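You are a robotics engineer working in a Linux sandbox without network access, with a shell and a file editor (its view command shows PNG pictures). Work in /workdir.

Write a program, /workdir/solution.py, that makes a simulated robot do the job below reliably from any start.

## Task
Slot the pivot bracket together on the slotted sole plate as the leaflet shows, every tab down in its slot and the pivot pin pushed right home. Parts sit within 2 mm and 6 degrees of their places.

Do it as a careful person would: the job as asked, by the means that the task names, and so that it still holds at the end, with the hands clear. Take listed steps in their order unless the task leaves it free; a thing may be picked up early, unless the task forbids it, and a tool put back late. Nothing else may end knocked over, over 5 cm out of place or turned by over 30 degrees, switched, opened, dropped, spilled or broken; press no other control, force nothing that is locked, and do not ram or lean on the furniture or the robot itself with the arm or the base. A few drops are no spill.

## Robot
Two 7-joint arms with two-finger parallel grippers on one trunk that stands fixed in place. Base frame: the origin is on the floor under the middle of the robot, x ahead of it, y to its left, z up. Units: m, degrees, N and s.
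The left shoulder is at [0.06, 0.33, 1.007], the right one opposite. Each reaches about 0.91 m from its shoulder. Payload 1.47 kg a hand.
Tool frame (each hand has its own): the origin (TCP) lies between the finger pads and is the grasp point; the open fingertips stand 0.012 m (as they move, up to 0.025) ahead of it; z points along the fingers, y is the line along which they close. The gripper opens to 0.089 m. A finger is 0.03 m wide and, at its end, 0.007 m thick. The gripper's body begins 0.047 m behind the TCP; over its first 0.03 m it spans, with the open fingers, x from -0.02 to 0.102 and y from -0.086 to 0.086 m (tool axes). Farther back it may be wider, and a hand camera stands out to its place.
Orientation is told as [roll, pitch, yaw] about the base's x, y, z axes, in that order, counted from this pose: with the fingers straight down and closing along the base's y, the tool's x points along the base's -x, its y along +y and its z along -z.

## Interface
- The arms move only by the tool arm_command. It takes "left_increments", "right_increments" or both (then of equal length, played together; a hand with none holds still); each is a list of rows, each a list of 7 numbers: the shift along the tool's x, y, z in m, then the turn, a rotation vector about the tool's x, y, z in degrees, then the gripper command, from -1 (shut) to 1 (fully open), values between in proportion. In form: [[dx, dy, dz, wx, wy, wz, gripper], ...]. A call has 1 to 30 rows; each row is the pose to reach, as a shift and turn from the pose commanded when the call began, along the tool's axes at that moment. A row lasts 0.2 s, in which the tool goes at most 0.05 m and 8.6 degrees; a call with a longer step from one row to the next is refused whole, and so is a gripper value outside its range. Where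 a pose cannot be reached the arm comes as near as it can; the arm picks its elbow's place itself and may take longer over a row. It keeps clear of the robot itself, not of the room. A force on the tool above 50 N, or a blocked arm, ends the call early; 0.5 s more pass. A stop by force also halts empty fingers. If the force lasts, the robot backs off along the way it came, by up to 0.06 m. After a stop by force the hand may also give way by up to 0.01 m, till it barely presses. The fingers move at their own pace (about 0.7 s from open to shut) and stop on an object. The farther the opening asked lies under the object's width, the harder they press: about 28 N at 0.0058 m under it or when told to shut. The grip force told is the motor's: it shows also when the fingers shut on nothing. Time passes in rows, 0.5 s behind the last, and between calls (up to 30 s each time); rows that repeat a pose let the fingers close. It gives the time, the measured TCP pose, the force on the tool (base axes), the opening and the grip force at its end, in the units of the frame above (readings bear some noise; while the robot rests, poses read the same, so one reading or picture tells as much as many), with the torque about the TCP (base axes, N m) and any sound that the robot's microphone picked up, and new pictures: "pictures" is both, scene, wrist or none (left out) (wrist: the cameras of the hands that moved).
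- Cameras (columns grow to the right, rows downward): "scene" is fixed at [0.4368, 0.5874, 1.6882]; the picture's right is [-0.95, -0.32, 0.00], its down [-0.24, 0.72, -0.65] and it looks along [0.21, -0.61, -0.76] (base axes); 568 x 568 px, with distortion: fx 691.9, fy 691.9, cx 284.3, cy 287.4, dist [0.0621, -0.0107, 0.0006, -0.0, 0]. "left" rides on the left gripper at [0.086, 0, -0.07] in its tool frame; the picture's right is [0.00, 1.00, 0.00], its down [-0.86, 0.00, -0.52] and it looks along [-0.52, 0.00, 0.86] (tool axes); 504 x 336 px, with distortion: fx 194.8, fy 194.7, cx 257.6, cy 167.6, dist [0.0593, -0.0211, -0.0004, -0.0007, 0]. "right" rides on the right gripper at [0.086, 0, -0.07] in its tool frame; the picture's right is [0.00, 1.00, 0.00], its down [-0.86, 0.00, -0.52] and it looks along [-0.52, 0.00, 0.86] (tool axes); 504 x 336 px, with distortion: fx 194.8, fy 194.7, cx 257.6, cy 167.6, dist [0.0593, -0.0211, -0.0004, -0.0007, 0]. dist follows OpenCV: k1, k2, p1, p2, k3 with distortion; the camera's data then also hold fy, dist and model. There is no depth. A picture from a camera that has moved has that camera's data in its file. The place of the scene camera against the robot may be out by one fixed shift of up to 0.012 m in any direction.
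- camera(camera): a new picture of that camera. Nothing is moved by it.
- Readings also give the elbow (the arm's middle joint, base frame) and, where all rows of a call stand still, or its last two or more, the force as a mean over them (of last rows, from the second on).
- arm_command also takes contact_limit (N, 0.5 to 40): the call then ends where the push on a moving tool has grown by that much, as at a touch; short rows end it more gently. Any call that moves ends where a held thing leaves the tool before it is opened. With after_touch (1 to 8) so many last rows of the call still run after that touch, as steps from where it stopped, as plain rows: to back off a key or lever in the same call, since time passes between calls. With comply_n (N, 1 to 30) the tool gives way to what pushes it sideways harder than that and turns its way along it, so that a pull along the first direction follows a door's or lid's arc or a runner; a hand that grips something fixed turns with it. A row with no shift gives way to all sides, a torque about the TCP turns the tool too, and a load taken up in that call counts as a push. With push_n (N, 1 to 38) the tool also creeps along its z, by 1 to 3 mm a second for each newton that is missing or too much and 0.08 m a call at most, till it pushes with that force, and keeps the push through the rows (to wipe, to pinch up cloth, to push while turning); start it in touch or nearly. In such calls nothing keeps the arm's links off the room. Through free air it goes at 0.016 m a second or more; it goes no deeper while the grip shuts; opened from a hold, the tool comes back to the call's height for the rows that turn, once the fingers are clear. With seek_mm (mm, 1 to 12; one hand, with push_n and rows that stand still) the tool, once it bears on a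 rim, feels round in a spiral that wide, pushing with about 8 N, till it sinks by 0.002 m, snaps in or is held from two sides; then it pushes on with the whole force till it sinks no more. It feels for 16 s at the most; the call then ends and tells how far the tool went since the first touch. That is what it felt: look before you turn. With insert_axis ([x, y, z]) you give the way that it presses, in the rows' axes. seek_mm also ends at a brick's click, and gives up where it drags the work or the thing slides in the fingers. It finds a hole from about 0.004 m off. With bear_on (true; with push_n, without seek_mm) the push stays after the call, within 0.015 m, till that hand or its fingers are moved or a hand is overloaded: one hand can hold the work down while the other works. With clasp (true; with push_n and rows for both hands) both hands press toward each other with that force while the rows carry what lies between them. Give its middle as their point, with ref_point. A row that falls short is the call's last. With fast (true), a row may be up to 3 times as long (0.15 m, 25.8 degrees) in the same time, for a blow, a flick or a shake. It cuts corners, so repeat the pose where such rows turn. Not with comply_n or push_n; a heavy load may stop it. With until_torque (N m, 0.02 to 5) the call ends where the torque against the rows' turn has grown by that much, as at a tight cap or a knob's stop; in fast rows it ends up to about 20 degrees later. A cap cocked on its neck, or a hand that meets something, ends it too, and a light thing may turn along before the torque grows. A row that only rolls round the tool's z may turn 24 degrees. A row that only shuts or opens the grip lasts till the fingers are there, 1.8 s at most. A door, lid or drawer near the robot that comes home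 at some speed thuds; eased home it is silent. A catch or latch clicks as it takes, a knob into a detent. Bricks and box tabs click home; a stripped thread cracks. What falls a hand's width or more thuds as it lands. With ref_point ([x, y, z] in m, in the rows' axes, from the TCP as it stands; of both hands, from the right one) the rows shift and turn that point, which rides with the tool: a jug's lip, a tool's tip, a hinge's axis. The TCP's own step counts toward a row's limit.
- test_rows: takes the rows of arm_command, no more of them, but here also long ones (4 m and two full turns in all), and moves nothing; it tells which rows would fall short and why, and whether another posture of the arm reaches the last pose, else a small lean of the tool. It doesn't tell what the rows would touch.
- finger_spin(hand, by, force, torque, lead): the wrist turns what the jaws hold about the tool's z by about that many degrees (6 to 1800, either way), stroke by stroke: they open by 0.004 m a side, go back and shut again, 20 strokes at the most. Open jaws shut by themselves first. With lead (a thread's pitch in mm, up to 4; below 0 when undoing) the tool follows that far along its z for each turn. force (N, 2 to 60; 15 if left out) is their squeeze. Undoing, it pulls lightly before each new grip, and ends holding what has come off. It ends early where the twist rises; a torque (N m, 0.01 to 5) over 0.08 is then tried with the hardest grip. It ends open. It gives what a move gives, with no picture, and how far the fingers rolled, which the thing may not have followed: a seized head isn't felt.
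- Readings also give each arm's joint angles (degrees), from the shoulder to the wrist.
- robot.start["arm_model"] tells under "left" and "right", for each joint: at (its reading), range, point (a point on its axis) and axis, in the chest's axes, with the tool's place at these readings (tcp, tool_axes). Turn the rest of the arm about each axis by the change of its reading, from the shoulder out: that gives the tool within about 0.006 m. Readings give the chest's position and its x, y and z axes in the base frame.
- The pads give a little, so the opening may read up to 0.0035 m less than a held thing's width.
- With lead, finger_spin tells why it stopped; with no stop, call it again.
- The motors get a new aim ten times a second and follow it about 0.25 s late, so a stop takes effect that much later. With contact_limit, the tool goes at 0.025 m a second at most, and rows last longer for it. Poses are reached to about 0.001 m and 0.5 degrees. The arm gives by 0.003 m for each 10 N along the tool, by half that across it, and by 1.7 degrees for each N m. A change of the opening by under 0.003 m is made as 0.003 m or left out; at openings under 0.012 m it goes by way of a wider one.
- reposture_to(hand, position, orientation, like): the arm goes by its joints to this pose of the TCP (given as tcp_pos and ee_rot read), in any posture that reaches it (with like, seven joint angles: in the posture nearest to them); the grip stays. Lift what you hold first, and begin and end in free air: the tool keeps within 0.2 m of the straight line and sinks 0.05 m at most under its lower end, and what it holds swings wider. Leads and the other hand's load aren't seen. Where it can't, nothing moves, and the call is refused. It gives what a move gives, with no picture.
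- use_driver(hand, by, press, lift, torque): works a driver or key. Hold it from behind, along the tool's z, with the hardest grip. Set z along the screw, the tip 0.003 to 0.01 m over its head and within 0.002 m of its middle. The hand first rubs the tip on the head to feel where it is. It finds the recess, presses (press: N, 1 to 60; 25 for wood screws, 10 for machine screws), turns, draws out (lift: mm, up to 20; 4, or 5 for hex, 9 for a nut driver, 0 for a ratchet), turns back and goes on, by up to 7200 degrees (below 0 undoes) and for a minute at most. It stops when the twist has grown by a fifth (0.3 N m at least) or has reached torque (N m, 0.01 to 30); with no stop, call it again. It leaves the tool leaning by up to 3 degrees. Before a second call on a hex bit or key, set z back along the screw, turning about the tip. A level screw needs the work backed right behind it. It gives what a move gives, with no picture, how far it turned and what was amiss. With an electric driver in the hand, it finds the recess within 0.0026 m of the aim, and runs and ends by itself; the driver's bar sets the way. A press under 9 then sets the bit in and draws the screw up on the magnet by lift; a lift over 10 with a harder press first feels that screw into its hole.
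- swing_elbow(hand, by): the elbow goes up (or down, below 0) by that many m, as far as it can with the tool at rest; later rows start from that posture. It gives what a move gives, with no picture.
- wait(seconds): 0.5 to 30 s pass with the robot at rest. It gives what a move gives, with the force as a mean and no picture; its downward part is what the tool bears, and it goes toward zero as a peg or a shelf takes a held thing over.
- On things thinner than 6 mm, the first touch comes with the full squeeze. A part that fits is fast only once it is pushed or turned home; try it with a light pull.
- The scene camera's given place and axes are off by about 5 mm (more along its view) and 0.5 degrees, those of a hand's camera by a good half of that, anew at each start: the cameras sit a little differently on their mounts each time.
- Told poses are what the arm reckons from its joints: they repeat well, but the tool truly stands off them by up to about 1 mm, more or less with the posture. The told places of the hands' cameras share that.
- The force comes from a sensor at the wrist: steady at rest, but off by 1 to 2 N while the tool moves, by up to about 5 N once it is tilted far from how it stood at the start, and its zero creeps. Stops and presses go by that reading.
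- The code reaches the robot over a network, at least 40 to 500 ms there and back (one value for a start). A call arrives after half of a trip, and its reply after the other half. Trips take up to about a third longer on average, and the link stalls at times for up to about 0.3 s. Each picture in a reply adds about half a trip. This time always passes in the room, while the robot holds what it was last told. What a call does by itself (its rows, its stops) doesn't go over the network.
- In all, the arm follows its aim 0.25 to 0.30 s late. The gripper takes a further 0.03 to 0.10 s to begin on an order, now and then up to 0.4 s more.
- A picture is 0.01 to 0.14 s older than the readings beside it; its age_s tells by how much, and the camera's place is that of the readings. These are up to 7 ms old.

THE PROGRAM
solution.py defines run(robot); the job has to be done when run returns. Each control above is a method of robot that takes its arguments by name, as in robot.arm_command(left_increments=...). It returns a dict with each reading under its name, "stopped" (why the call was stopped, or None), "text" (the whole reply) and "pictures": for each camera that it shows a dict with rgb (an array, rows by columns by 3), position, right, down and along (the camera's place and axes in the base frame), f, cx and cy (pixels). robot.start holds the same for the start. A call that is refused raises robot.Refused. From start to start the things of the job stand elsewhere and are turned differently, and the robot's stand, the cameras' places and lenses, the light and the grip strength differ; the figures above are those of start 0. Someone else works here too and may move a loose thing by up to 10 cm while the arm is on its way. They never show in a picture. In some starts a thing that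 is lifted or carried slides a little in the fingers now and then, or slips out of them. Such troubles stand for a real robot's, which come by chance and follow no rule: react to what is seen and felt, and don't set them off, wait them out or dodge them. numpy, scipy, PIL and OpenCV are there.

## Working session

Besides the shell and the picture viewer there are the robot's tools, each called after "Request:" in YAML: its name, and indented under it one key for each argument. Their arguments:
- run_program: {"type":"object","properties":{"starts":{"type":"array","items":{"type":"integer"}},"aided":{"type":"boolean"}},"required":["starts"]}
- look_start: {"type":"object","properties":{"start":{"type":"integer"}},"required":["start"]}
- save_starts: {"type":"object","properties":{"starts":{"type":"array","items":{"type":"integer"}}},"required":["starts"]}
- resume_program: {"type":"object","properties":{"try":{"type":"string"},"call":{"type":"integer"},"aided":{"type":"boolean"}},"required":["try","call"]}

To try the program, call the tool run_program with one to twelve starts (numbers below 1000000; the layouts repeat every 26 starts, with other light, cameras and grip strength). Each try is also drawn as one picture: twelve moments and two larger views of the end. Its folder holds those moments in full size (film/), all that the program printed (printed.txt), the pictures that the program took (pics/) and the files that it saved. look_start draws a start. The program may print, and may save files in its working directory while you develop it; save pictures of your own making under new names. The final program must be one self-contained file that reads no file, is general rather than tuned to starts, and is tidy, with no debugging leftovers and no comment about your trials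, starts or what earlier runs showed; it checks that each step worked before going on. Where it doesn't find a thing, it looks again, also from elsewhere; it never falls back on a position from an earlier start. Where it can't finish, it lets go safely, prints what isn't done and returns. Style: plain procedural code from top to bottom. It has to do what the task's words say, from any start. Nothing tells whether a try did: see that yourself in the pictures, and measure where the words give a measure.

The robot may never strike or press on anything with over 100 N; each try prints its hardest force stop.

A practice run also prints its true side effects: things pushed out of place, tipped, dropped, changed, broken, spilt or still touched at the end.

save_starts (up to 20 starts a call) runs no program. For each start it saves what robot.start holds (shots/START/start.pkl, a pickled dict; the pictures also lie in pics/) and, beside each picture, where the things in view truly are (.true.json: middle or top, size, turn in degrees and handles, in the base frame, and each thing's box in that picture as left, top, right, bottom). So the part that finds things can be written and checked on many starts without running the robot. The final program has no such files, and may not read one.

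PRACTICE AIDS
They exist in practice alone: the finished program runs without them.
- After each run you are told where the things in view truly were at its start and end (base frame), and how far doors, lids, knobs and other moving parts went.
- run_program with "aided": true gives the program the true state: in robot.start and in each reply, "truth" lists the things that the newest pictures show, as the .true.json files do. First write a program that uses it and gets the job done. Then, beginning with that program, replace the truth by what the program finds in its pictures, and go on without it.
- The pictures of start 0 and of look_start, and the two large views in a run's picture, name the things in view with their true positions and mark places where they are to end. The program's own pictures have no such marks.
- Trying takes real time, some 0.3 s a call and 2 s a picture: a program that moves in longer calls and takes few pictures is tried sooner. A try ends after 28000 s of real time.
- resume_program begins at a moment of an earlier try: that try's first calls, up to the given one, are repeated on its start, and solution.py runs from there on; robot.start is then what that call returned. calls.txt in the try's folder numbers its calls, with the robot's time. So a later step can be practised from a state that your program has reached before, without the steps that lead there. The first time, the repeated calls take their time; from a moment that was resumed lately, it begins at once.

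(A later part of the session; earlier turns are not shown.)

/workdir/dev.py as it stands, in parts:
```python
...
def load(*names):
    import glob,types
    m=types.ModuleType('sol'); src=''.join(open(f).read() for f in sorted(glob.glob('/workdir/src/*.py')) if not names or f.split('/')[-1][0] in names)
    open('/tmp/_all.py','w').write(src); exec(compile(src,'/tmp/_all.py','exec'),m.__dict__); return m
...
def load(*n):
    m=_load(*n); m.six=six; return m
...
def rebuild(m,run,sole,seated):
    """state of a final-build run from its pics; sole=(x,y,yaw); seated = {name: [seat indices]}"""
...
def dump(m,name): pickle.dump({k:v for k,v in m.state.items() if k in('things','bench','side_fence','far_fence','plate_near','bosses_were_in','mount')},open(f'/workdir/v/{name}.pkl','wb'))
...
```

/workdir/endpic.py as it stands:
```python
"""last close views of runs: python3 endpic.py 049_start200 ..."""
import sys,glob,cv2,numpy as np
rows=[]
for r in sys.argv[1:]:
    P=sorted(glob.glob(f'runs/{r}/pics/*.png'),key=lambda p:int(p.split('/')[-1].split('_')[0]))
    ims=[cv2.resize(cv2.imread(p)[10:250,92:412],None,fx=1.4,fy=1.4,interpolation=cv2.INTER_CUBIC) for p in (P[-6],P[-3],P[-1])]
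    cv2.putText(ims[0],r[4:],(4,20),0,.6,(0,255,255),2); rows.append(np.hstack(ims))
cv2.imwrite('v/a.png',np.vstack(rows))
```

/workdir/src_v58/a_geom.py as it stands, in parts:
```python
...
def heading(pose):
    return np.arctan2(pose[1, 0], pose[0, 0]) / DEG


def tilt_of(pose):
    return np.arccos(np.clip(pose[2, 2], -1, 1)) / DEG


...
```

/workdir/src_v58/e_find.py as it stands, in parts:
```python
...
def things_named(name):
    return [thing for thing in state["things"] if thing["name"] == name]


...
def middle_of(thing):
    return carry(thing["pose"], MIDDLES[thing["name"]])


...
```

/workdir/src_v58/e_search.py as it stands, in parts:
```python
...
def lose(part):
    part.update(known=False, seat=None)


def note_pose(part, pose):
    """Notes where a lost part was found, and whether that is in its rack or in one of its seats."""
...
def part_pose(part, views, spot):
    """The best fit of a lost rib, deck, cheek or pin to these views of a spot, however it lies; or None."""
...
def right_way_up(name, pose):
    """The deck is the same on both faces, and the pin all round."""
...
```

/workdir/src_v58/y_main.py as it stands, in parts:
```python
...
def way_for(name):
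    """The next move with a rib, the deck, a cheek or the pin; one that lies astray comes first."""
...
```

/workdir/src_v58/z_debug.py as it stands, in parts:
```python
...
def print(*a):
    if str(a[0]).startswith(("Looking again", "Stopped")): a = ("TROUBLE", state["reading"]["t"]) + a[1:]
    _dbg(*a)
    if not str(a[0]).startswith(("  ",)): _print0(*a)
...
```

Request:
run_program:
  starts: [326,327,328,329,330,331,332,333,334,335,336,337]

```text
start 326: the program ran to its end; ended at 1376 s after 840 calls; force stops 0; side effects: none; picture: runs/060_start326/film.png
truly, at the start (base frame, m): slotted sole plate middle [0.741, -0.087, 0.743], turned -150.0 degrees; long rib middle [0.71, 0.145, 0.771], turned -90.0 degrees; sloped cross rib middle [0.61, 0.145, 0.769], turned -90.0 degrees; round-topped cheek plate middle [0.765, -0.297, 0.799], turned -90.0 degrees; long rib middle [0.76, 0.145, 0.771], turned -90.0 degrees; sloped cross rib middle [0.66, 0.145, 0.769], turned -90.0 degrees; round-topped cheek plate middle [0.765, -0.383, 0.799], turned -90.0 degrees; narrow deck plate middle [0.67, -0.34, 0.765], turned -90.0 degrees; threaded weld boss middle [0.547, 0.135, 0.75], turned 37.0 degrees; threaded weld boss middle [0.548, -0.043, 0.75], turned 159.0 degrees; threaded weld boss middle [0.586, -0.235, 0.75], turned -95.0 degrees; threaded weld boss middle [0.578, -0.192, 0.75], turned 85.0 degrees; pivot pin middle [0.584, -0.34, 0.764], turned 0.0 degrees; blue stop pin middle [0.587, 0.354, 0.768], turned -90.0 degrees; blue stop pin middle [0.643, 0.354, 0.768], turned -90.0 degrees; blue stop pin middle [0.587, 0.41, 0.768], turned -90.0 degrees
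truly, at the end (base frame, m): slotted sole plate middle [0.664, -0.058, 0.743], turned -169.0 degrees; long rib middle [0.66, -0.036, 0.766], turned 11.0 degrees; sloped cross rib middle [0.723, -0.046, 0.763], turned -79.0 degrees; round-topped cheek plate middle [0.646, -0.062, 0.795], turned -79.0 degrees; long rib middle [0.669, -0.08, 0.766], turned 11.0 degrees; sloped cross rib middle [0.605, -0.07, 0.763], turned -79.0 degrees; round-topped cheek plate middle [0.685, -0.054, 0.795], turned -79.0 degrees; narrow deck plate middle [0.665, -0.058, 0.789], turned 11.0 degrees; threaded weld boss middle [0.564, -0.025, 0.751], turned 11.0 degrees; threaded weld boss middle [0.744, 0.011, 0.751], turned -145.0 degrees; threaded weld boss middle [0.764, -0.091, 0.751], turned -41.0 degrees; threaded weld boss middle [0.584, -0.127, 0.751], turned 79.0 degrees; pivot pin middle [0.665, -0.058, 0.821], turned -79.0 degrees; short frame tube middle [0.76, 0.351, 0.752], turned 0.0 degrees
Looking again: the boss is not where it was
Looking again: a part slipped out of the fingers
Looking again: a part slipped out of the fingers
The bracket is together.

start 327: the program ran to its end; ended at 925 s after 567 calls; force stops 0; side effects: none; picture: runs/060_start327/film.png
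truly, at the start (base frame, m): slotted sole plate middle [0.686, -0.065, 0.743], turned -106.0 degrees; long rib middle [0.71, 0.195, 0.771], turned -90.0 degrees; sloped cross rib middle [0.61, 0.195, 0.769], turned -90.0 degrees; round-topped cheek plate middle [0.765, -0.247, 0.799], turned -90.0 degrees; long rib middle [0.76, 0.195, 0.771], turned -90.0 degrees; sloped cross rib middle [0.66, 0.195, 0.769], turned -90.0 degrees; round-topped cheek plate middle [0.765, -0.333, 0.799], turned -90.0 degrees; narrow deck plate middle [0.67, -0.29, 0.765], turned -90.0 degrees; threaded weld boss middle [0.826, -0.152, 0.75], turned 133.0 degrees; threaded weld boss middle [0.547, 0.027, 0.75], turned 161.0 degrees; threaded weld boss middle [0.528, -0.216, 0.75], turned -32.0 degrees; threaded weld boss middle [0.644, -0.412, 0.75], turned -44.0 degrees; pivot pin middle [0.584, -0.29, 0.764], turned 0.0 degrees; blue stop pin middle [0.587, 0.404, 0.768], turned -90.0 degrees; blue stop pin middle [0.643, 0.404, 0.768], turned -90.0 degrees
truly, at the end (base frame, m): slotted sole plate middle [0.629, -0.039, 0.743], turned -107.0 degrees; long rib middle [0.608, -0.032, 0.766], turned -107.0 degrees; sloped cross rib middle [0.612, -0.096, 0.763], turned -17.0 degrees; round-topped cheek plate middle [0.636, -0.019, 0.795], turned 163.0 degrees; long rib middle [0.651, -0.045, 0.766], turned -107.0 degrees; sloped cross rib middle [0.647, 0.018, 0.763], turned -17.0 degrees; round-topped cheek plate middle [0.624, -0.057, 0.795], turned -17.0 degrees; narrow deck plate middle [0.63, -0.038, 0.789], turned -107.0 degrees; threaded weld boss middle [0.706, 0.033, 0.751], turned 175.0 degrees; threaded weld boss middle [0.606, 0.065, 0.751], turned 130.0 degrees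; threaded weld boss middle [0.553, -0.112, 0.751], turned -48.0 degrees; threaded weld boss middle [0.652, -0.142, 0.751], turned -10.0 degrees; pivot pin middle [0.63, -0.039, 0.821], turned -17.0 degrees; blue stop pin middle [0.587, 0.404, 0.768], turned -90.0 degrees; blue stop pin middle [0.587, 0.46, 0.768], turned -90.0 degrees; blue stop pin middle [0.643, 0.404, 0.768], turned -90.0 degrees
The bracket is together.

start 328: the program ran to its end; ended at 845 s after 588 calls; force stops 0; side effects: none; picture: runs/060_start328/film.png
truly, at the start (base frame, m): slotted sole plate middle [0.712, -0.048, 0.743], turned -96.0 degrees; long rib middle [0.71, 0.195, 0.771], turned -90.0 degrees; sloped cross rib middle [0.61, 0.195, 0.769], turned -90.0 degrees; round-topped cheek plate middle [0.765, -0.247, 0.799], turned -90.0 degrees; long rib middle [0.76, 0.195, 0.771], turned -90.0 degrees; sloped cross rib middle [0.66, 0.195, 0.769], turned -90.0 degrees; round-topped cheek plate middle [0.765, -0.333, 0.799], turned -90.0 degrees; narrow deck plate middle [0.67, -0.29, 0.765], turned -90.0 degrees; threaded weld boss middle [0.551, 0.01, 0.75], turned -37.0 degrees; threaded weld boss middle [0.596, 0.077, 0.75], turned 7.0 degrees; threaded weld boss middle [0.823, -0.157, 0.75], turned 102.0 degrees; threaded weld boss middle [0.547, -0.079, 0.75], turned -30.0 degrees; pivot pin middle [0.584, -0.29, 0.764], turned 0.0 degrees; blue stop pin middle [0.587, 0.404, 0.768], turned -90.0 degrees
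truly, at the end (base frame, m): slotted sole plate middle [0.656, -0.019, 0.743], turned -96.0 degrees; long rib middle [0.633, -0.017, 0.766], turned -95.0 degrees; sloped cross rib middle [0.65, -0.079, 0.763], turned -5.0 degrees; round-topped cheek plate middle [0.658, 0.001, 0.795], turned 174.0 degrees; long rib middle [0.678, -0.021, 0.766], turned -95.0 degrees; sloped cross rib middle [0.661, 0.04, 0.763], turned -5.0 degrees; round-topped cheek plate middle [0.654, -0.038, 0.795], turned -6.0 degrees; narrow deck plate middle [0.656, -0.019, 0.789], turned -96.0 degrees; threaded weld boss middle [0.716, 0.067, 0.751], turned -30.0 degrees; threaded weld boss middle [0.613, 0.077, 0.751], turned -13.0 degrees; threaded weld boss middle [0.699, -0.116, 0.751], turned 66.0 degrees; pivot pin middle [0.656, -0.019, 0.821], turned -6.0 degrees; short frame tube middle [0.76, 0.401, 0.752], turned 0.0 degrees
The bracket is together.

start 329: the program ran to its end; ended at 1013 s after 692 calls; force stops 0; side effects: none; picture: runs/060_start329/film.png
truly, at the start (base frame, m): slotted sole plate middle [0.713, -0.06, 0.743], turned -92.0 degrees; long rib middle [0.71, 0.195, 0.771], turned -90.0 degrees; sloped cross rib middle [0.61, 0.195, 0.769], turned -90.0 degrees; round-topped cheek plate middle [0.765, -0.247, 0.799], turned -90.0 degrees; long rib middle [0.76, 0.195, 0.771], turned -90.0 degrees; sloped cross rib middle [0.66, 0.195, 0.769], turned -90.0 degrees; round-topped cheek plate middle [0.765, -0.333, 0.799], turned -90.0 degrees; narrow deck plate middle [0.67, -0.29, 0.765], turned -90.0 degrees; threaded weld boss middle [0.651, 0.3, 0.75], turned 152.0 degrees; threaded weld boss middle [0.861, 0.002, 0.75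], turned -86.0 degrees; threaded weld boss middle [0.6, -0.187, 0.75], turned 68.0 degrees; threaded weld boss middle [0.587, -0.133, 0.75], turned -112.0 degrees; pivot pin middle [0.584, -0.29, 0.764], turned 0.0 degrees; blue stop pin middle [0.587, 0.404, 0.768], turned -90.0 degrees
truly, at the end (base frame, m): slotted sole plate middle [0.637, -0.031, 0.743], turned -91.0 degrees; long rib middle [0.615, -0.03, 0.766], turned -91.0 degrees; sloped cross rib middle [0.636, -0.091, 0.763], turned -1.0 degrees; round-topped cheek plate middle [0.638, -0.01, 0.795], turned 179.0 degrees; long rib middle [0.66, -0.031, 0.766], turned -91.0 degrees; sloped cross rib middle [0.639, 0.029, 0.763], turned -1.0 degrees; round-topped cheek plate middle [0.637, -0.05, 0.795], turned -1.0 degrees; narrow deck plate middle [0.637, -0.03, 0.789], turned -91.0 degrees; threaded weld boss middle [0.587, 0.062, 0.751], turned 106.0 degrees; threaded weld boss middle [0.692, 0.06, 0.751], turned -24.0 degrees; threaded weld boss middle [0.687, -0.124, 0.751], turned 89.0 degrees; threaded weld boss middle [0.583, -0.122, 0.751], turned -96.0 degrees; pivot pin middle [0.637, -0.03, 0.821], turned -1.0 degrees; blue stop pin middle [0.643, 0.404, 0.768], turned -90.0 degrees; short frame tube middle [0.76, 0.401, 0.752], turned 0.0 degrees; short frame tube middle [0.76, 0.463, 0.752], turned 0.0 degrees
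Looking again: the boss is not where it was
Looking again: a part slipped out of the fingers
The bracket is together.

start 330: the program ran to its end; ended at 2157 s after 1180 calls; force stops 0; side effects: none; picture: runs/060_start330/film.png
truly, at the start (base frame, m): slotted sole plate middle [0.7, -0.016, 0.743], turned -91.0 degrees; long rib middle [0.71, 0.195, 0.771], turned -90.0 degrees; sloped cross rib middle [0.61, 0.195, 0.769], turned -90.0 degrees; round-topped cheek plate middle [0.765, -0.247, 0.799], turned -90.0 degrees; long rib middle [0.76, 0.195, 0.771], turned -90.0 degrees; sloped cross rib middle [0.66, 0.195, 0.769], turned -90.0 degrees; round-topped cheek plate middle [0.765, -0.333, 0.799], turned -90.0 degrees; narrow deck plate middle [0.67, -0.29, 0.765], turned -90.0 degrees; threaded weld boss middle [0.558, 0.162, 0.75], turned -43.0 degrees; threaded weld boss middle [0.583, -0.07, 0.75], turned 179.0 degrees; threaded weld boss middle [0.815, -0.166, 0.75], turned 11.0 degrees; threaded weld boss middle [0.817, -0.33, 0.75], turned 44.0 degrees; pivot pin middle [0.584, -0.29, 0.764], turned 0.0 degrees
truly, at the end (base frame, m): slotted sole plate middle [0.644, -0.016, 0.743], turned -92.0 degrees; long rib middle [0.621, -0.016, 0.766], turned -92.0 degrees; sloped cross rib middle [0.642, -0.076, 0.763], turned -1.0 degrees; round-topped cheek plate middle [0.644, 0.004, 0.795], turned 179.0 degrees; long rib middle [0.667, -0.017, 0.766], turned -92.0 degrees; sloped cross rib middle [0.645, 0.044, 0.763], turned -1.0 degrees; round-topped cheek plate middle [0.644, -0.036, 0.795], turned -1.0 degrees; narrow deck plate middle [0.644, -0.016, 0.789], turned -91.0 degrees; threaded weld boss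 middle [0.595, 0.077, 0.751], turned 160.0 degrees; threaded weld boss middle [0.59, -0.107, 0.751], turned 14.0 degrees; threaded weld boss middle [0.699, 0.074, 0.751], turned 131.0 degrees; threaded weld boss middle [0.693, -0.109, 0.751], turned -168.0 degrees; pivot pin middle [0.641, -0.253, 0.751], turned 144.0 degrees; blue stop pin middle [0.643, 0.404, 0.768], turned -90.0 degrees; short frame tube middle [0.76, 0.401, 0.752], turned 0.0 degrees
Looking again: a part slipped out of the fingers
Looking again: a part slipped out of the fingers
Looking again: the cheek is not where it was
Looking again: a part slipped out of the fingers
Not seated: pin

start 331: the program ran to its end; ended at 852 s after 621 calls; force stops 0; side effects: none; picture: runs/060_start331/film.png
truly, at the start (base frame, m): slotted sole plate middle [0.697, -0.044, 0.743], turned 99.0 degrees; long rib middle [0.71, 0.195, 0.771], turned -90.0 degrees; sloped cross rib middle [0.61, 0.195, 0.769], turned -90.0 degrees; round-topped cheek plate middle [0.765, -0.247, 0.799], turned -90.0 degrees; long rib middle [0.76, 0.195, 0.771], turned -90.0 degrees; sloped cross rib middle [0.66, 0.195, 0.769], turned -90.0 degrees; round-topped cheek plate middle [0.765, -0.333, 0.799], turned -90.0 degrees; narrow deck plate middle [0.67, -0.29, 0.765], turned -90.0 degrees; threaded weld boss middle [0.827, 0.24, 0.75], turned -128.0 degrees; threaded weld boss middle [0.729, -0.279, 0.75], turned -145.0 degrees; threaded weld boss middle [0.546, 0.19, 0.75], turned -122.0 degrees; threaded weld boss middle [0.565, -0.032, 0.75], turned -126.0 degrees; pivot pin middle [0.584, -0.29, 0.764], turned 0.0 degrees
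truly, at the end (base frame, m): slotted sole plate middle [0.641, -0.016, 0.743], turned 99.0 degrees; long rib middle [0.619, -0.02, 0.766], turned -81.0 degrees; sloped cross rib middle [0.631, 0.043, 0.763], turned 9.0 degrees; round-topped cheek plate middle [0.638, 0.004, 0.795], turned -171.0 degrees; long rib middle [0.663, -0.012, 0.766], turned -81.0 degrees; sloped cross rib middle [0.651, -0.075, 0.763], turned 9.0 degrees; round-topped cheek plate middle [0.644, -0.035, 0.795], turned 9.0 degrees; narrow deck plate middle [0.641, -0.016, 0.789], turned -81.0 degrees; threaded weld boss middle [0.678, 0.083, 0.751], turned -122.0 degrees; threaded weld boss middle [0.707, -0.099, 0.751], turned -119.0 degrees; threaded weld boss middle [0.574, 0.066, 0.751], turned -158.0 degrees; threaded weld boss middle [0.605, -0.116, 0.751], turned -103.0 degrees; pivot pin middle [0.641, -0.016, 0.821], turned 9.0 degrees; blue stop pin middle [0.587, 0.404, 0.768], turned -90.0 degrees; blue stop pin middle [0.587, 0.46, 0.768], turned -90.0 degrees; blue stop pin middle [0.643, 0.404, 0.768], turned -90.0 degrees
The bracket is together.

start 332: the program ran to its end; ended at 1111 s after 635 calls; force stops 0; side effects: none; picture: runs/060_start332/film.png
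truly, at the start (base frame, m): slotted sole plate middle [0.715, -0.028, 0.743], turned -84.0 degrees; long rib middle [0.71, 0.195, 0.771], turned -90.0 degrees; sloped cross rib middle [0.61, 0.195, 0.769], turned -90.0 degrees; round-topped cheek plate middle [0.765, -0.247, 0.799], turned -90.0 degrees; long rib middle [0.76, 0.195, 0.771], turned -90.0 degrees; sloped cross rib middle [0.66, 0.195, 0.769], turned -90.0 degrees; round-topped cheek plate middle [0.765, -0.333, 0.799], turned -90.0 degrees; narrow deck plate middle [0.67, -0.29, 0.765], turned -90.0 degrees; threaded weld boss middle [0.538, 0.089, 0.75], turned 170.0 degrees; threaded weld boss middle [0.588, 0.073, 0.75], turned 180.0 degrees; threaded weld boss middle [0.842, -0.103, 0.75], turned -170.0 degrees; threaded weld boss middle [0.555, -0.101, 0.75], turned 14.0 degrees; pivot pin middle [0.584, -0.29, 0.764], turned 0.0 degrees; blue stop pin middle [0.587, 0.404, 0.768], turned -90.0 degrees; blue stop pin middle [0.643, 0.404, 0.768], turned -90.0 degrees; blue stop pin middle [0.587, 0.46, 0.768], turned -90.0 degrees
truly, at the end (base frame, m): slotted sole plate middle [0.638, -0.029, 0.743], turned -84.0 degrees; long rib middle [0.616, -0.031, 0.766], turned -84.0 degrees; sloped cross rib middle [0.645, -0.089, 0.763], turned 6.0 degrees; round-topped cheek plate middle [0.636, -0.008, 0.795], turned -174.0 degrees; long rib middle [0.661, -0.026, 0.766], turned -84.0 degrees; sloped cross rib middle [0.632, 0.031, 0.763], turned 6.0 degrees; round-topped cheek plate middle [0.641, -0.048, 0.795], turned 6.0 degrees; narrow deck plate middle [0.638, -0.028, 0.789], turned -84.0 degrees; threaded weld boss middle [0.577, 0.057, 0.751], turned 158.0 degrees; threaded weld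 boss middle [0.681, 0.067, 0.751], turned -176.0 degrees; threaded weld boss middle [0.7, -0.115, 0.751], turned -121.0 degrees; threaded weld boss middle [0.596, -0.126, 0.751], turned 21.0 degrees; pivot pin middle [0.639, -0.028, 0.821], turned 6.0 degrees; blue stop pin middle [0.643, 0.404, 0.768], turned -90.0 degrees; short frame tube middle [0.76, 0.401, 0.752], turned 0.0 degrees; short frame tube middle [0.76, 0.463, 0.752], turned 0.0 degrees
The bracket is together.

start 333: the program ran to its end; ended at 759 s after 544 calls; force stops 0; side effects: none; picture: runs/060_start333/film.png
truly, at the start (base frame, m): slotted sole plate middle [0.654, -0.064, 0.743], turned 10.0 degrees; long rib middle [0.71, 0.195, 0.771], turned -90.0 degrees; sloped cross rib middle [0.61, 0.195, 0.769], turned -90.0 degrees; round-topped cheek plate middle [0.765, -0.247, 0.799], turned -90.0 degrees; long rib middle [0.76, 0.195, 0.771], turned -90.0 degrees; sloped cross rib middle [0.66, 0.195, 0.769], turned -90.0 degrees; round-topped cheek plate middle [0.765, -0.333, 0.799], turned -90.0 degrees; narrow deck plate middle [0.67, -0.29, 0.765], turned -90.0 degrees; threaded weld boss middle [0.839, -0.216, 0.75], turned 10.0 degrees; threaded weld boss middle [0.697, 0.083, 0.75], turned -176.0 degrees; threaded weld boss middle [0.832, -0.074, 0.75], turned 35.0 degrees; threaded weld boss middle [0.604, 0.077, 0.75], turned -3.0 degrees; pivot pin middle [0.584, -0.29, 0.764], turned 0.0 degrees; blue stop pin middle [0.587, 0.404, 0.768], turned -90.0 degrees; blue stop pin middle [0.643, 0.404, 0.768], turned -90.0 degrees; blue stop pin middle [0.587, 0.46, 0.768], turned -90.0 degrees
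truly, at the end (base frame, m): slotted sole plate middle [0.636, -0.035, 0.743], turned 10.0 degrees; long rib middle [0.641, -0.058, 0.766], turned 10.0 degrees; sloped cross rib middle [0.577, -0.046, 0.764], turned -80.0 degrees; round-topped cheek plate middle [0.657, -0.032, 0.795], turned -80.0 degrees; long rib middle [0.633, -0.013, 0.766], turned 10.0 degrees; sloped cross rib middle [0.695, -0.025, 0.764], turned -80.0 degrees; round-topped cheek plate middle [0.618, -0.039, 0.795], turned 100.0 degrees; narrow deck plate middle [0.637, -0.036, 0.789], turned -170.0 degrees; threaded weld boss middle [0.736, -0.07, 0.751], turned 34.0 degrees; threaded weld boss middle [0.536, 0.0, 0.751], turned 120.0 degrees; threaded weld boss middle [0.718, 0.033, 0.751], turned 12.0 degrees; threaded weld boss middle [0.555, -0.103, 0.751], turned 21.0 degrees; pivot pin middle [0.637, -0.036, 0.821], turned -79.0 degrees; blue stop pin middle [0.587, 0.404, 0.768], turned -90.0 degrees; blue stop pin middle [0.587, 0.46, 0.768], turned -90.0 degrees; blue stop pin middle [0.643, 0.404, 0.768], turned -90.0 degrees
The bracket is together.

start 334: the program ran to its end; ended at 1085 s after 629 calls; force stops 0; side effects: none; picture: runs/060_start334/film.png
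truly, at the start (base frame, m): slotted sole plate middle [0.738, -0.084, 0.743], turned -81.0 degrees; long rib middle [0.71, 0.195, 0.771], turned -90.0 degrees; sloped cross rib middle [0.61, 0.195, 0.769], turned -90.0 degrees; round-topped cheek plate middle [0.765, -0.247, 0.799], turned -90.0 degrees; long rib middle [0.76, 0.195, 0.771], turned -90.0 degrees; sloped cross rib middle [0.66, 0.195, 0.769], turned -90.0 degrees; round-topped cheek plate middle [0.765, -0.333, 0.799], turned -90.0 degrees; narrow deck plate middle [0.67, -0.29, 0.765], turned -90.0 degrees; threaded weld boss middle [0.579, -0.042, 0.75], turned -128.0 degrees; threaded weld boss middle [0.56, 0.006, 0.75], turned -3.0 degrees; threaded weld boss middle [0.866, -0.152, 0.75], turned 0.0 degrees; threaded weld boss middle [0.728, 0.076, 0.75], turned -176.0 degrees; pivot pin middle [0.584, -0.29, 0.764], turned 0.0 degrees
truly, at the end (base frame, m): slotted sole plate middle [0.641, -0.057, 0.743], turned -101.0 degrees; long rib middle [0.619, -0.052, 0.766], turned -101.0 degrees; sloped cross rib middle [0.629, -0.115, 0.763], turned -11.0 degrees; round-topped cheek plate middle [0.645, -0.036, 0.795], turned 169.0 degrees; long rib middle [0.663, -0.061, 0.766], turned -101.0 degrees; sloped cross rib middle [0.653, 0.002, 0.763], turned -11.0 degrees; round-topped cheek plate middle [0.638, -0.075, 0.795], turned -11.0 degrees; narrow deck plate middle [0.641, -0.056, 0.789], turned -101.0 degrees; threaded weld boss middle [0.608, 0.044, 0.751], turned -139.0 degrees; threaded weld boss middle [0.572, -0.137, 0.751], turned 0.0 degrees; threaded weld boss middle [0.675, -0.157, 0.751], turned -55.0 degrees; threaded weld boss middle [0.71, 0.024, 0.751], turned -172.0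 degrees; pivot pin middle [0.641, -0.056, 0.821], turned -11.0 degrees; blue stop pin middle [0.587, 0.404, 0.768], turned -90.0 degrees; blue stop pin middle [0.643, 0.404, 0.768], turned -90.0 degrees; short frame tube middle [0.76, 0.401, 0.752], turned 0.0 degrees
The bracket is together.

start 335: the program ran to its end; ended at 1122 s after 744 calls; force stops 0; side effects: none; picture: runs/060_start335/film.png
truly, at the start (base frame, m): slotted sole plate middle [0.715, -0.064, 0.743], turned 151.0 degrees; long rib middle [0.71, 0.195, 0.771], turned -90.0 degrees; sloped cross rib middle [0.61, 0.195, 0.769], turned -90.0 degrees; round-topped cheek plate middle [0.765, -0.247, 0.799], turned -90.0 degrees; long rib middle [0.76, 0.195, 0.771], turned -90.0 degrees; sloped cross rib middle [0.66, 0.195, 0.769], turned -90.0 degrees; round-topped cheek plate middle [0.765, -0.333, 0.799], turned -90.0 degrees; narrow deck plate middle [0.67, -0.29, 0.765], turned -90.0 degrees; threaded weld boss middle [0.878, 0.268, 0.75], turned 165.0 degrees; threaded weld boss middle [0.55, -0.201, 0.75], turned -120.0 degrees; threaded weld boss middle [0.611, 0.082, 0.75], turned 17.0 degrees; threaded weld boss middle [0.55, 0.081, 0.75], turned 59.0 degrees; pivot pin middle [0.584, -0.29, 0.764], turned 0.0 degrees
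truly, at the end (base frame, m): slotted sole plate middle [0.653, -0.009, 0.743], turned 164.0 degrees; long rib middle [0.647, -0.03, 0.766], turned -16.0 degrees; sloped cross rib middle [0.595, 0.008, 0.764], turned -106.0 degrees; round-topped cheek plate middle [0.673, -0.014, 0.795], turned -106.0 degrees; long rib middle [0.659, 0.013, 0.766], turned -16.0 degrees; sloped cross rib middle [0.71, -0.025, 0.763], turned -106.0 degrees; round-topped cheek plate middle [0.634, -0.004, 0.795], turned 74.0 degrees; narrow deck plate middle [0.653, -0.009, 0.789], turned 164.0 degrees; threaded weld boss middle [0.755, 0.017, 0.751], turned 104.0 degrees; threaded weld boss middle [0.727, -0.084, 0.751], turned -136.0 degrees; threaded weld boss middle [0.579, 0.067, 0.751], turned 2.0 degrees; threaded weld boss middle [0.55, -0.034, 0.751], turned 44.0 degrees; pivot pin middle [0.653, -0.009, 0.821], turned -106.0 degrees; short frame tube middle [0.76, 0.401, 0.752], turned 0.0 degrees; short frame tube middle [0.76, 0.463, 0.752], turned 0.0 degrees
The bracket is together.

start 336: the program ran to its end; ended at 1075 s after 640 calls; force stops 0; side effects: none; picture: runs/060_start336/film.png
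truly, at the start (base frame, m): slotted sole plate middle [0.708, -0.039, 0.743], turned 3.0 degrees; long rib middle [0.71, 0.195, 0.771], turned -90.0 degrees; sloped cross rib middle [0.61, 0.195, 0.769], turned -90.0 degrees; round-topped cheek plate middle [0.765, -0.247, 0.799], turned -90.0 degrees; long rib middle [0.76, 0.195, 0.771], turned -90.0 degrees; sloped cross rib middle [0.66, 0.195, 0.769], turned -90.0 degrees; round-topped cheek plate middle [0.765, -0.333, 0.799], turned -90.0 degrees; narrow deck plate middle [0.67, -0.29, 0.765], turned -90.0 degrees; threaded weld boss middle [0.646, 0.305, 0.75], turned 75.0 degrees; threaded weld boss middle [0.61, -0.164, 0.75], turned 118.0 degrees; threaded weld boss middle [0.552, -0.011, 0.75], turned -127.0 degrees; threaded weld boss middle [0.561, 0.079, 0.75], turned 128.0 degrees; pivot pin middle [0.584, -0.29, 0.764], turned 0.0 degrees
truly, at the end (base frame, m): slotted sole plate middle [0.633, -0.011, 0.743], turned 3.0 degrees; long rib middle [0.634, -0.033, 0.766], turned 3.0 degrees; sloped cross rib middle [0.573, -0.014, 0.763], turned -87.0 degrees; round-topped cheek plate middle [0.653, -0.01, 0.795], turned -87.0 degrees; long rib middle [0.632, 0.012, 0.766], turned 3.0 degrees; sloped cross rib middle [0.692, -0.007, 0.764], turned -87.0 degrees; round-topped cheek plate middle [0.614, -0.012, 0.795], turned 93.0 degrees; narrow deck plate middle [0.633, -0.011, 0.789], turned -177.0 degrees; threaded weld boss middle [0.538, 0.036, 0.751], turned 33.0 degrees; threaded weld boss middle [0.727, -0.057, 0.751], turned 93.0 degrees; threaded weld boss middle [0.543, -0.068, 0.751], turned -110.0 degrees; threaded weld boss middle [0.721, 0.047, 0.751], turned 128.0 degrees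; pivot pin middle [0.633, -0.011, 0.821], turned -87.0 degrees; blue stop pin middle [0.643, 0.404, 0.768], turned -90.0 degrees; short frame tube middle [0.76, 0.401, 0.752], turned 0.0 degrees
Looking again: the boss is not where it was
The bracket is together.

start 337: the program ran to its end; ended at 807 s after 589 calls; force stops 0; side effects: none; picture: runs/060_start337/film.png
truly, at the start (base frame, m): slotted sole plate middle [0.73, -0.071, 0.743], turned -102.0 degrees; long rib middle [0.71, 0.195, 0.771], turned -90.0 degrees; sloped cross rib middle [0.61, 0.195, 0.769], turned -90.0 degrees; round-topped cheek plate middle [0.765, -0.247, 0.799], turned -90.0 degrees; long rib middle [0.76, 0.195, 0.771], turned -90.0 degrees; sloped cross rib middle [0.66, 0.195, 0.769], turned -90.0 degrees; round-topped cheek plate middle [0.765, -0.333, 0.799], turned -90.0 degrees; narrow deck plate middle [0.67, -0.29, 0.765], turned -90.0 degrees; threaded weld boss middle [0.567, 0.008, 0.75], turned 166.0 degrees; threaded weld boss middle [0.599, -0.049, 0.75], turned 89.0 degrees; threaded weld boss middle [0.538, 0.194, 0.75], turned -111.0 degrees; threaded weld boss middle [0.859, 0.018, 0.75], turned 121.0 degrees; pivot pin middle [0.584, -0.29, 0.764], turned 0.0 degrees; blue stop pin middle [0.587, 0.404, 0.768], turned -90.0 degrees
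truly, at the end (base frame, m): slotted sole plate middle [0.654, -0.043, 0.743], turned -102.0 degrees; long rib middle [0.632, -0.039, 0.766], turned -102.0 degrees; sloped cross rib middle [0.641, -0.102, 0.763], turned -12.0 degrees; round-topped cheek plate middle [0.658, -0.023, 0.795], turned 168.0 degrees; long rib middle [0.676, -0.048, 0.766], turned -102.0 degrees; sloped cross rib middle [0.666, 0.015, 0.763], turned -12.0 degrees; round-topped cheek plate middle [0.65, -0.062, 0.795], turned -12.0 degrees; narrow deck plate middle [0.654, -0.043, 0.789], turned -102.0 degrees; threaded weld boss middle [0.686, -0.144, 0.751], turned 47.0 degrees; threaded weld boss middle [0.621, 0.058, 0.751], turned -124.0 degrees; threaded weld boss middle [0.723, 0.036, 0.751], turned 74.0 degrees; pivot pin middle [0.654, -0.043, 0.821], turned -12.0 degrees; blue stop pin middle [0.643, 0.404, 0.768], turned -90.0 degrees; short frame tube middle [0.76, 0.401, 0.752], turned 0.0 degrees
The bracket is together.
```

```bash
cd /workdir && cp solution.py v/solution_060.py && rm -rf src_v60 && cp -r src src_v60 && python3 endpic.py 060_start328 060_start337 060_start330 && ls runs/060_start330/pics/*.png | sed 's/.*\///' | sort -n | tail -75 | tr '\n' ' ' | sed 's/_right.png/r/g; s/_left.png/l/g'; tail -3 runs/060_start330/calls.txt
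```

```text
647r 675l 685l 698l 702r 713r 725r 729r 739r 753r 757l 768l 783l 787l 797l 817l 821l 831l 848l 852l 862l 898l 902l 912l 939r 941l 944r 946l 947l 981l 985r 995r 1018l 1022r 1027r 1031r 1037l 1041r 1043r 1045r 1049r 1051r 1057l 1059l 1061l 1065r 1067r 1069r 1073r 1085l 1087r 1088r 1126r 1130r 1140r 1185r 1189r 1201r 1203r 1205r 1207r 1209r 1211r 1215l 1219l 1223l 1225l 1229r 1231r 1233r 1235r 1237r 1239r 1241r 1244r 1177 2138.9 s camera
1178 2153.2 s arm_command
1179 2156.6 s reposture_to
```

View /workdir/v/a.png

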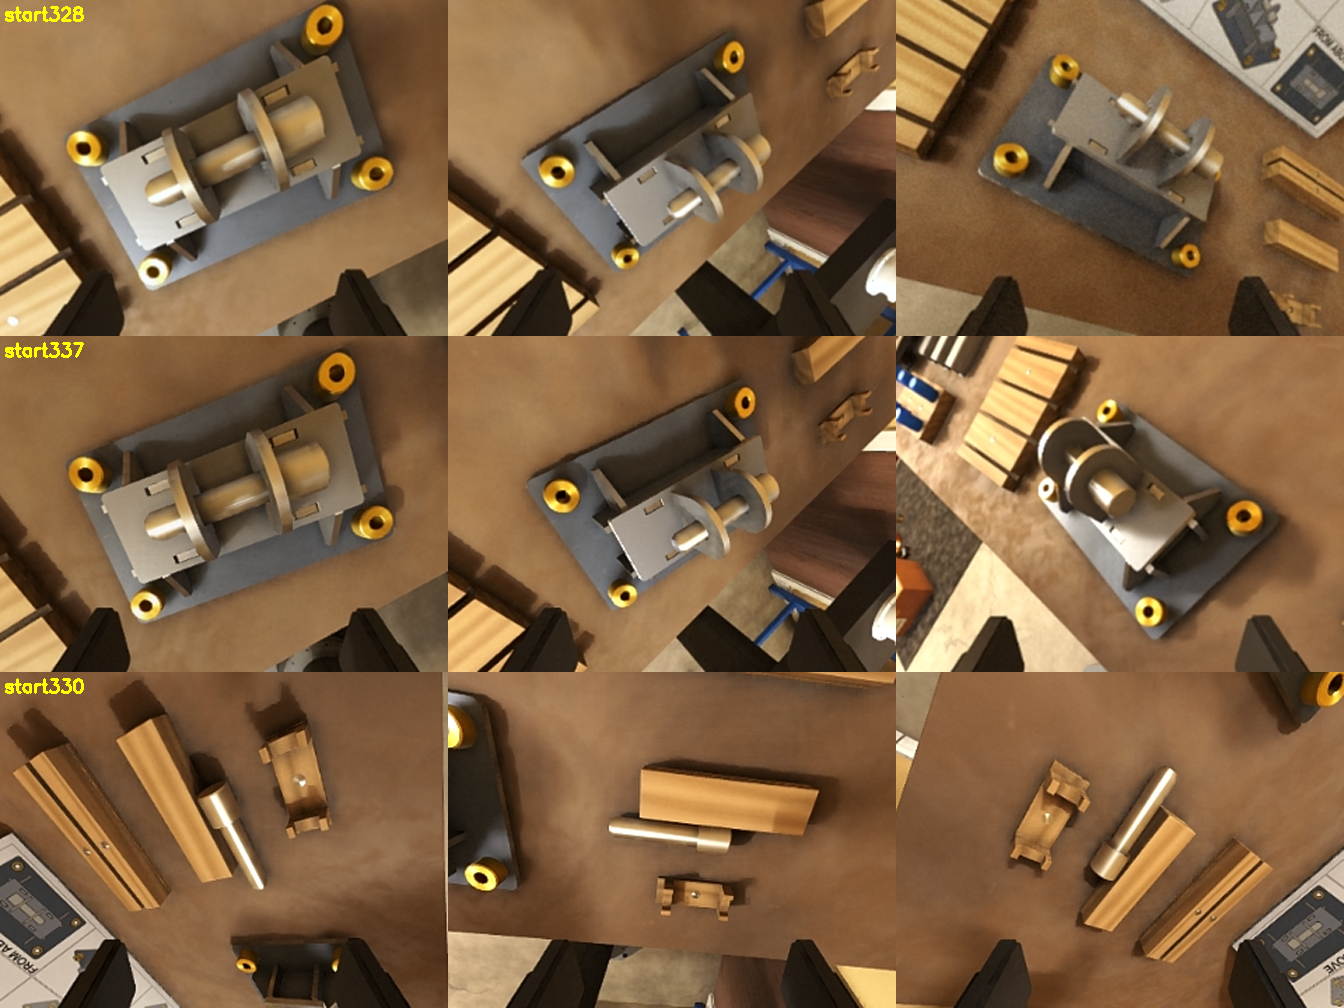

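```bash
cd /workdir && export OMP_NUM_THREADS=1 && sed -n 55,148p src/b_shapes.py && cat > q.py <<'E'
from dev import *
import time
m=load(*'abcdefghy'); m.print=lambda *a:None
V=rebuild(m,'060_start330',(0.644,-0.016,-92),{'boss':[0,1,2,3],'long rib':[0,1],'cross rib':[0,1],'deck':[0],'cheek':[0,1]})
pin=m.things_named('pin')[0]; m.lose(pin)
f=m.part_pose(pin,V[-6:],np.array([.64,-.25,.755])); m.note_pose(pin,m.right_way_up('pin',f['pose']))
print(round(f['match'],2),np.round(m.middle_of(pin),4),m.heading(pin['pose']),m.tilt_of(pin['pose']))
dump(m,'060_start330'); t=time.time(); print(m.way_for('pin'),time.time()-t)
E
python3 q.py
```

```text
                distance=cv2.distanceTransform(1 - section, cv2.DIST_L2, 5) * CELL,
                low=np.r_[loops[0].min(0), low], high=np.r_[loops[0].max(0), high], round=round_,
                points=np.array(points) @ axes.T * MM, tangents=np.array(tangents) @ axes.T)


def cylinder(radius, low, high, axes=LYING, bore=0, faces=(0, 1)):
    loops = [arc(0, 0, radius)] + ([arc(0, 0, bore)] if bore else [])
    return solid(loops, low, high, axes, radius, faces)


def block(x, y, z):
    """A box from its three ranges (mm)."""
    return solid([oblong(np.mean(x), np.mean(y), x[1] - x[0], y[1] - y[0])], *z, faces=(1,))


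def moved(shape, pose):
    return [dict(body, place=pose @ body["place"], points=carry(pose, body["points"]),
                 tangents=body["tangents"] @ pose[:3, :3].T) for body in shape]


def at_mm(x, y, z, yaw=0):
    return flat_pose(x * MM, y * MM, z * MM, yaw)


FOUR = [(1, 1), (-1, 1), (-1, -1), (1, -1)]
CHEEK_SLOTS = [oblong(20 * s, 0, 5.5, 30.5) for s in (1, -1)]
SHAPES = {
    "sole": [solid([oblong(0, 0, 220, 140, 6)] + CHEEK_SLOTS
                   + [arc(92 * a, 52 * b, 7.8) for a, b in FOUR]
                   + [oblong(36 * a, 22 * b, 20.5, 5.5) for a, b in FOUR]
                   + [oblong(60 * a, 44 * b, 5.5, 16.5) for a, b in FOUR], -6, 0, faces=(1,))],
    "boss": [cylinder(12, 0, 15, bore=4.5), cylinder(7.5, -5, 0, bore=4.5, faces=(0,))],
    "long rib": [solid([mirrored([(26, 0), (26, -3.5), (27.5, -5), (44.5, -5), (46, -3.5), (46, 0), (80, 0),
                                  (80, 40), (64.3, 40), (62.8, 38.5), (62.8, 19.7), (57.2, 19.7),
                                  (57.2, 38.5), (55.7, 40), (48, 40), (48, 43.5), (46.5, 45), (33.5, 45),
                                  (32, 43.5), (32, 40)])], -2.5, 2.5, STANDING)],
    "cross rib": [solid([mirrored([(17.7, 0), (19.2, 1.5), (19.2, 20.3), (24.8, 20.3), (24.8, 1.5), (26.3, 0),
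                                   (36, 0), (36, -3.5), (37.5, -5), (50.5, -5), (52, -3.5), (52, 0), (58, 0),
                                   (58, 10), (32, 40)])], -2.5, 2.5, STANDING)],
    "deck": [solid([oblong(0, 0, 150, 60, 4)] + CHEEK_SLOTS
                   + [oblong(40 * a, 22 * b, 16.5, 5.5) for a, b in FOUR], 0, 6)],
    "cheek": [solid([[(-26, 0), (-15, 0), (-15, -48.5), (-13.5, -50), (13.5, -50), (15, -48.5), (15, 0), (26, 0)]
                     + arc(0, 30, 26, 0, 180), arc(0, 30, 8.4)], -2.5, 2.5, STANDING)],
    "pin": [cylinder(8, -65, 0, END_ON, faces=(0,)), cylinder(12, 0, 23.5, END_ON)],
    "rib rack": [block((-65, 65), y, (0, 20)) for y in ((-95, -78), (-72, -28), (-22, 22), (28, 72), (78, 95))],
    "cheek rack": [block((-75, 75), y, (0, 28)) for y in ((-22, -3), (3, 22))],
    "deck stand": [block((-60, 60), (-17, 17), (-22, 0))],
    "pin cradle": [block(x, y, (-24, 2)) for x in ((-62, -54), (-12, -4)) for y in ((-13, -9), (9, 13))]
    + [block((-66, -2), (-13, 13), (-24, -14))],
}
PIN_PLAN = [solid([[(-66, -8), (0, -8), (0, -12), (24, -12), (24, 12), (0, 12), (0, 8), (-66, 8)]], -1, 0, faces=(1,))]

# Height of each thing's origin over the bench as it is laid out, and what belongs with it there.
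STANDS = {"sole": 0.006, "boss": 0.005, "deck": 0.022, "pin": 0.024, "rib rack": 0, "cheek rack": 0}
WITH_IT = {"rib rack": [("cross rib", at_mm(0, -75, 11)), ("cross rib", at_mm(0, -25, 11)),
                        ("long rib", at_mm(0, 25, 11)), ("long rib", at_mm(0, 75, 11))],
           "cheek rack": [("cheek", at_mm(-43, 0, 56)), ("cheek", at_mm(43, 0, 56))],
           "deck": [("deck stand", at_mm(0, 0, 0))], "pin": [("pin cradle", at_mm(0, 0, 0))]}

# Where the parts go, in the frame of the sole plate's top face, in the leaflet's order.
SEATS = {"boss": [at_mm(92 * a, 52 * b, 0) for a, b in FOUR],
         "long rib": [at_mm(0, 22, 0), at_mm(0, -22, 0)],
         "cross rib": [at_mm(60, 0, 0, 90), at_mm(-60, 0, 0, 90)],
         "deck": [at_mm(0, 0, 40)],
         "cheek": [at_mm(20, 0, 46, 90), at_mm(-20, 0, 46, 90)],
         "pin": [at_mm(22.5, 0, 76), at_mm(-22.5, 0, 76, 180)]}
NEEDED = {"boss": 4, "long rib": 2, "cross rib": 2, "deck": 1, "cheek": 2, "pin": 1}
# Each part's centre of mass in its own frame.
MIDDLES = {name: np.array(point) * MM for name, point in (
    ("sole", (0, 0, -3)), ("boss", (0, 0, 7.5)), ("long rib", (0, 0, 19)), ("cross rib", (0, 0, 18)),
    ("deck", (0, 0, 3)), ("cheek", (0, 0, 6)), ("pin", (-13, 0, 0)))}
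# A boss comes to rest upright, on the edges of spigot and flange, on its side or upside down.
BOSS_TILTS = np.array([0, 42, 90, 180])


def outline(name):
    return np.vstack([body["points"] for body in SHAPES[name]])


def twins(name, pose):
    """The poses in which the part is just the same."""
    return [pose @ turn(Z, yaw) for yaw in range(0, 360, {"boss": 15, "pin": 360}.get(name, 180))]


def resting(name, spot, attitude):
    """The pose of a part that is turned like the attitude and rests on this spot."""
    pose = frame(attitude[:3, :3]) @ shift(-MIDDLES[name])
    return shift(spot - carry(pose, outline(name))[:, 2].min() * Z) @ pose


def resting_boss(spot, yaw, tilt):
    """The pose of a boss that rests on this spot with its top tilted toward the yaw."""
    return resting("boss", spot, turn(Z, yaw) @ turn(Y, tilt))

0.72 [ 0.64 -0.26  0.75] -89.173197111617 3.5601931277385015
None 4.396469593048096
```

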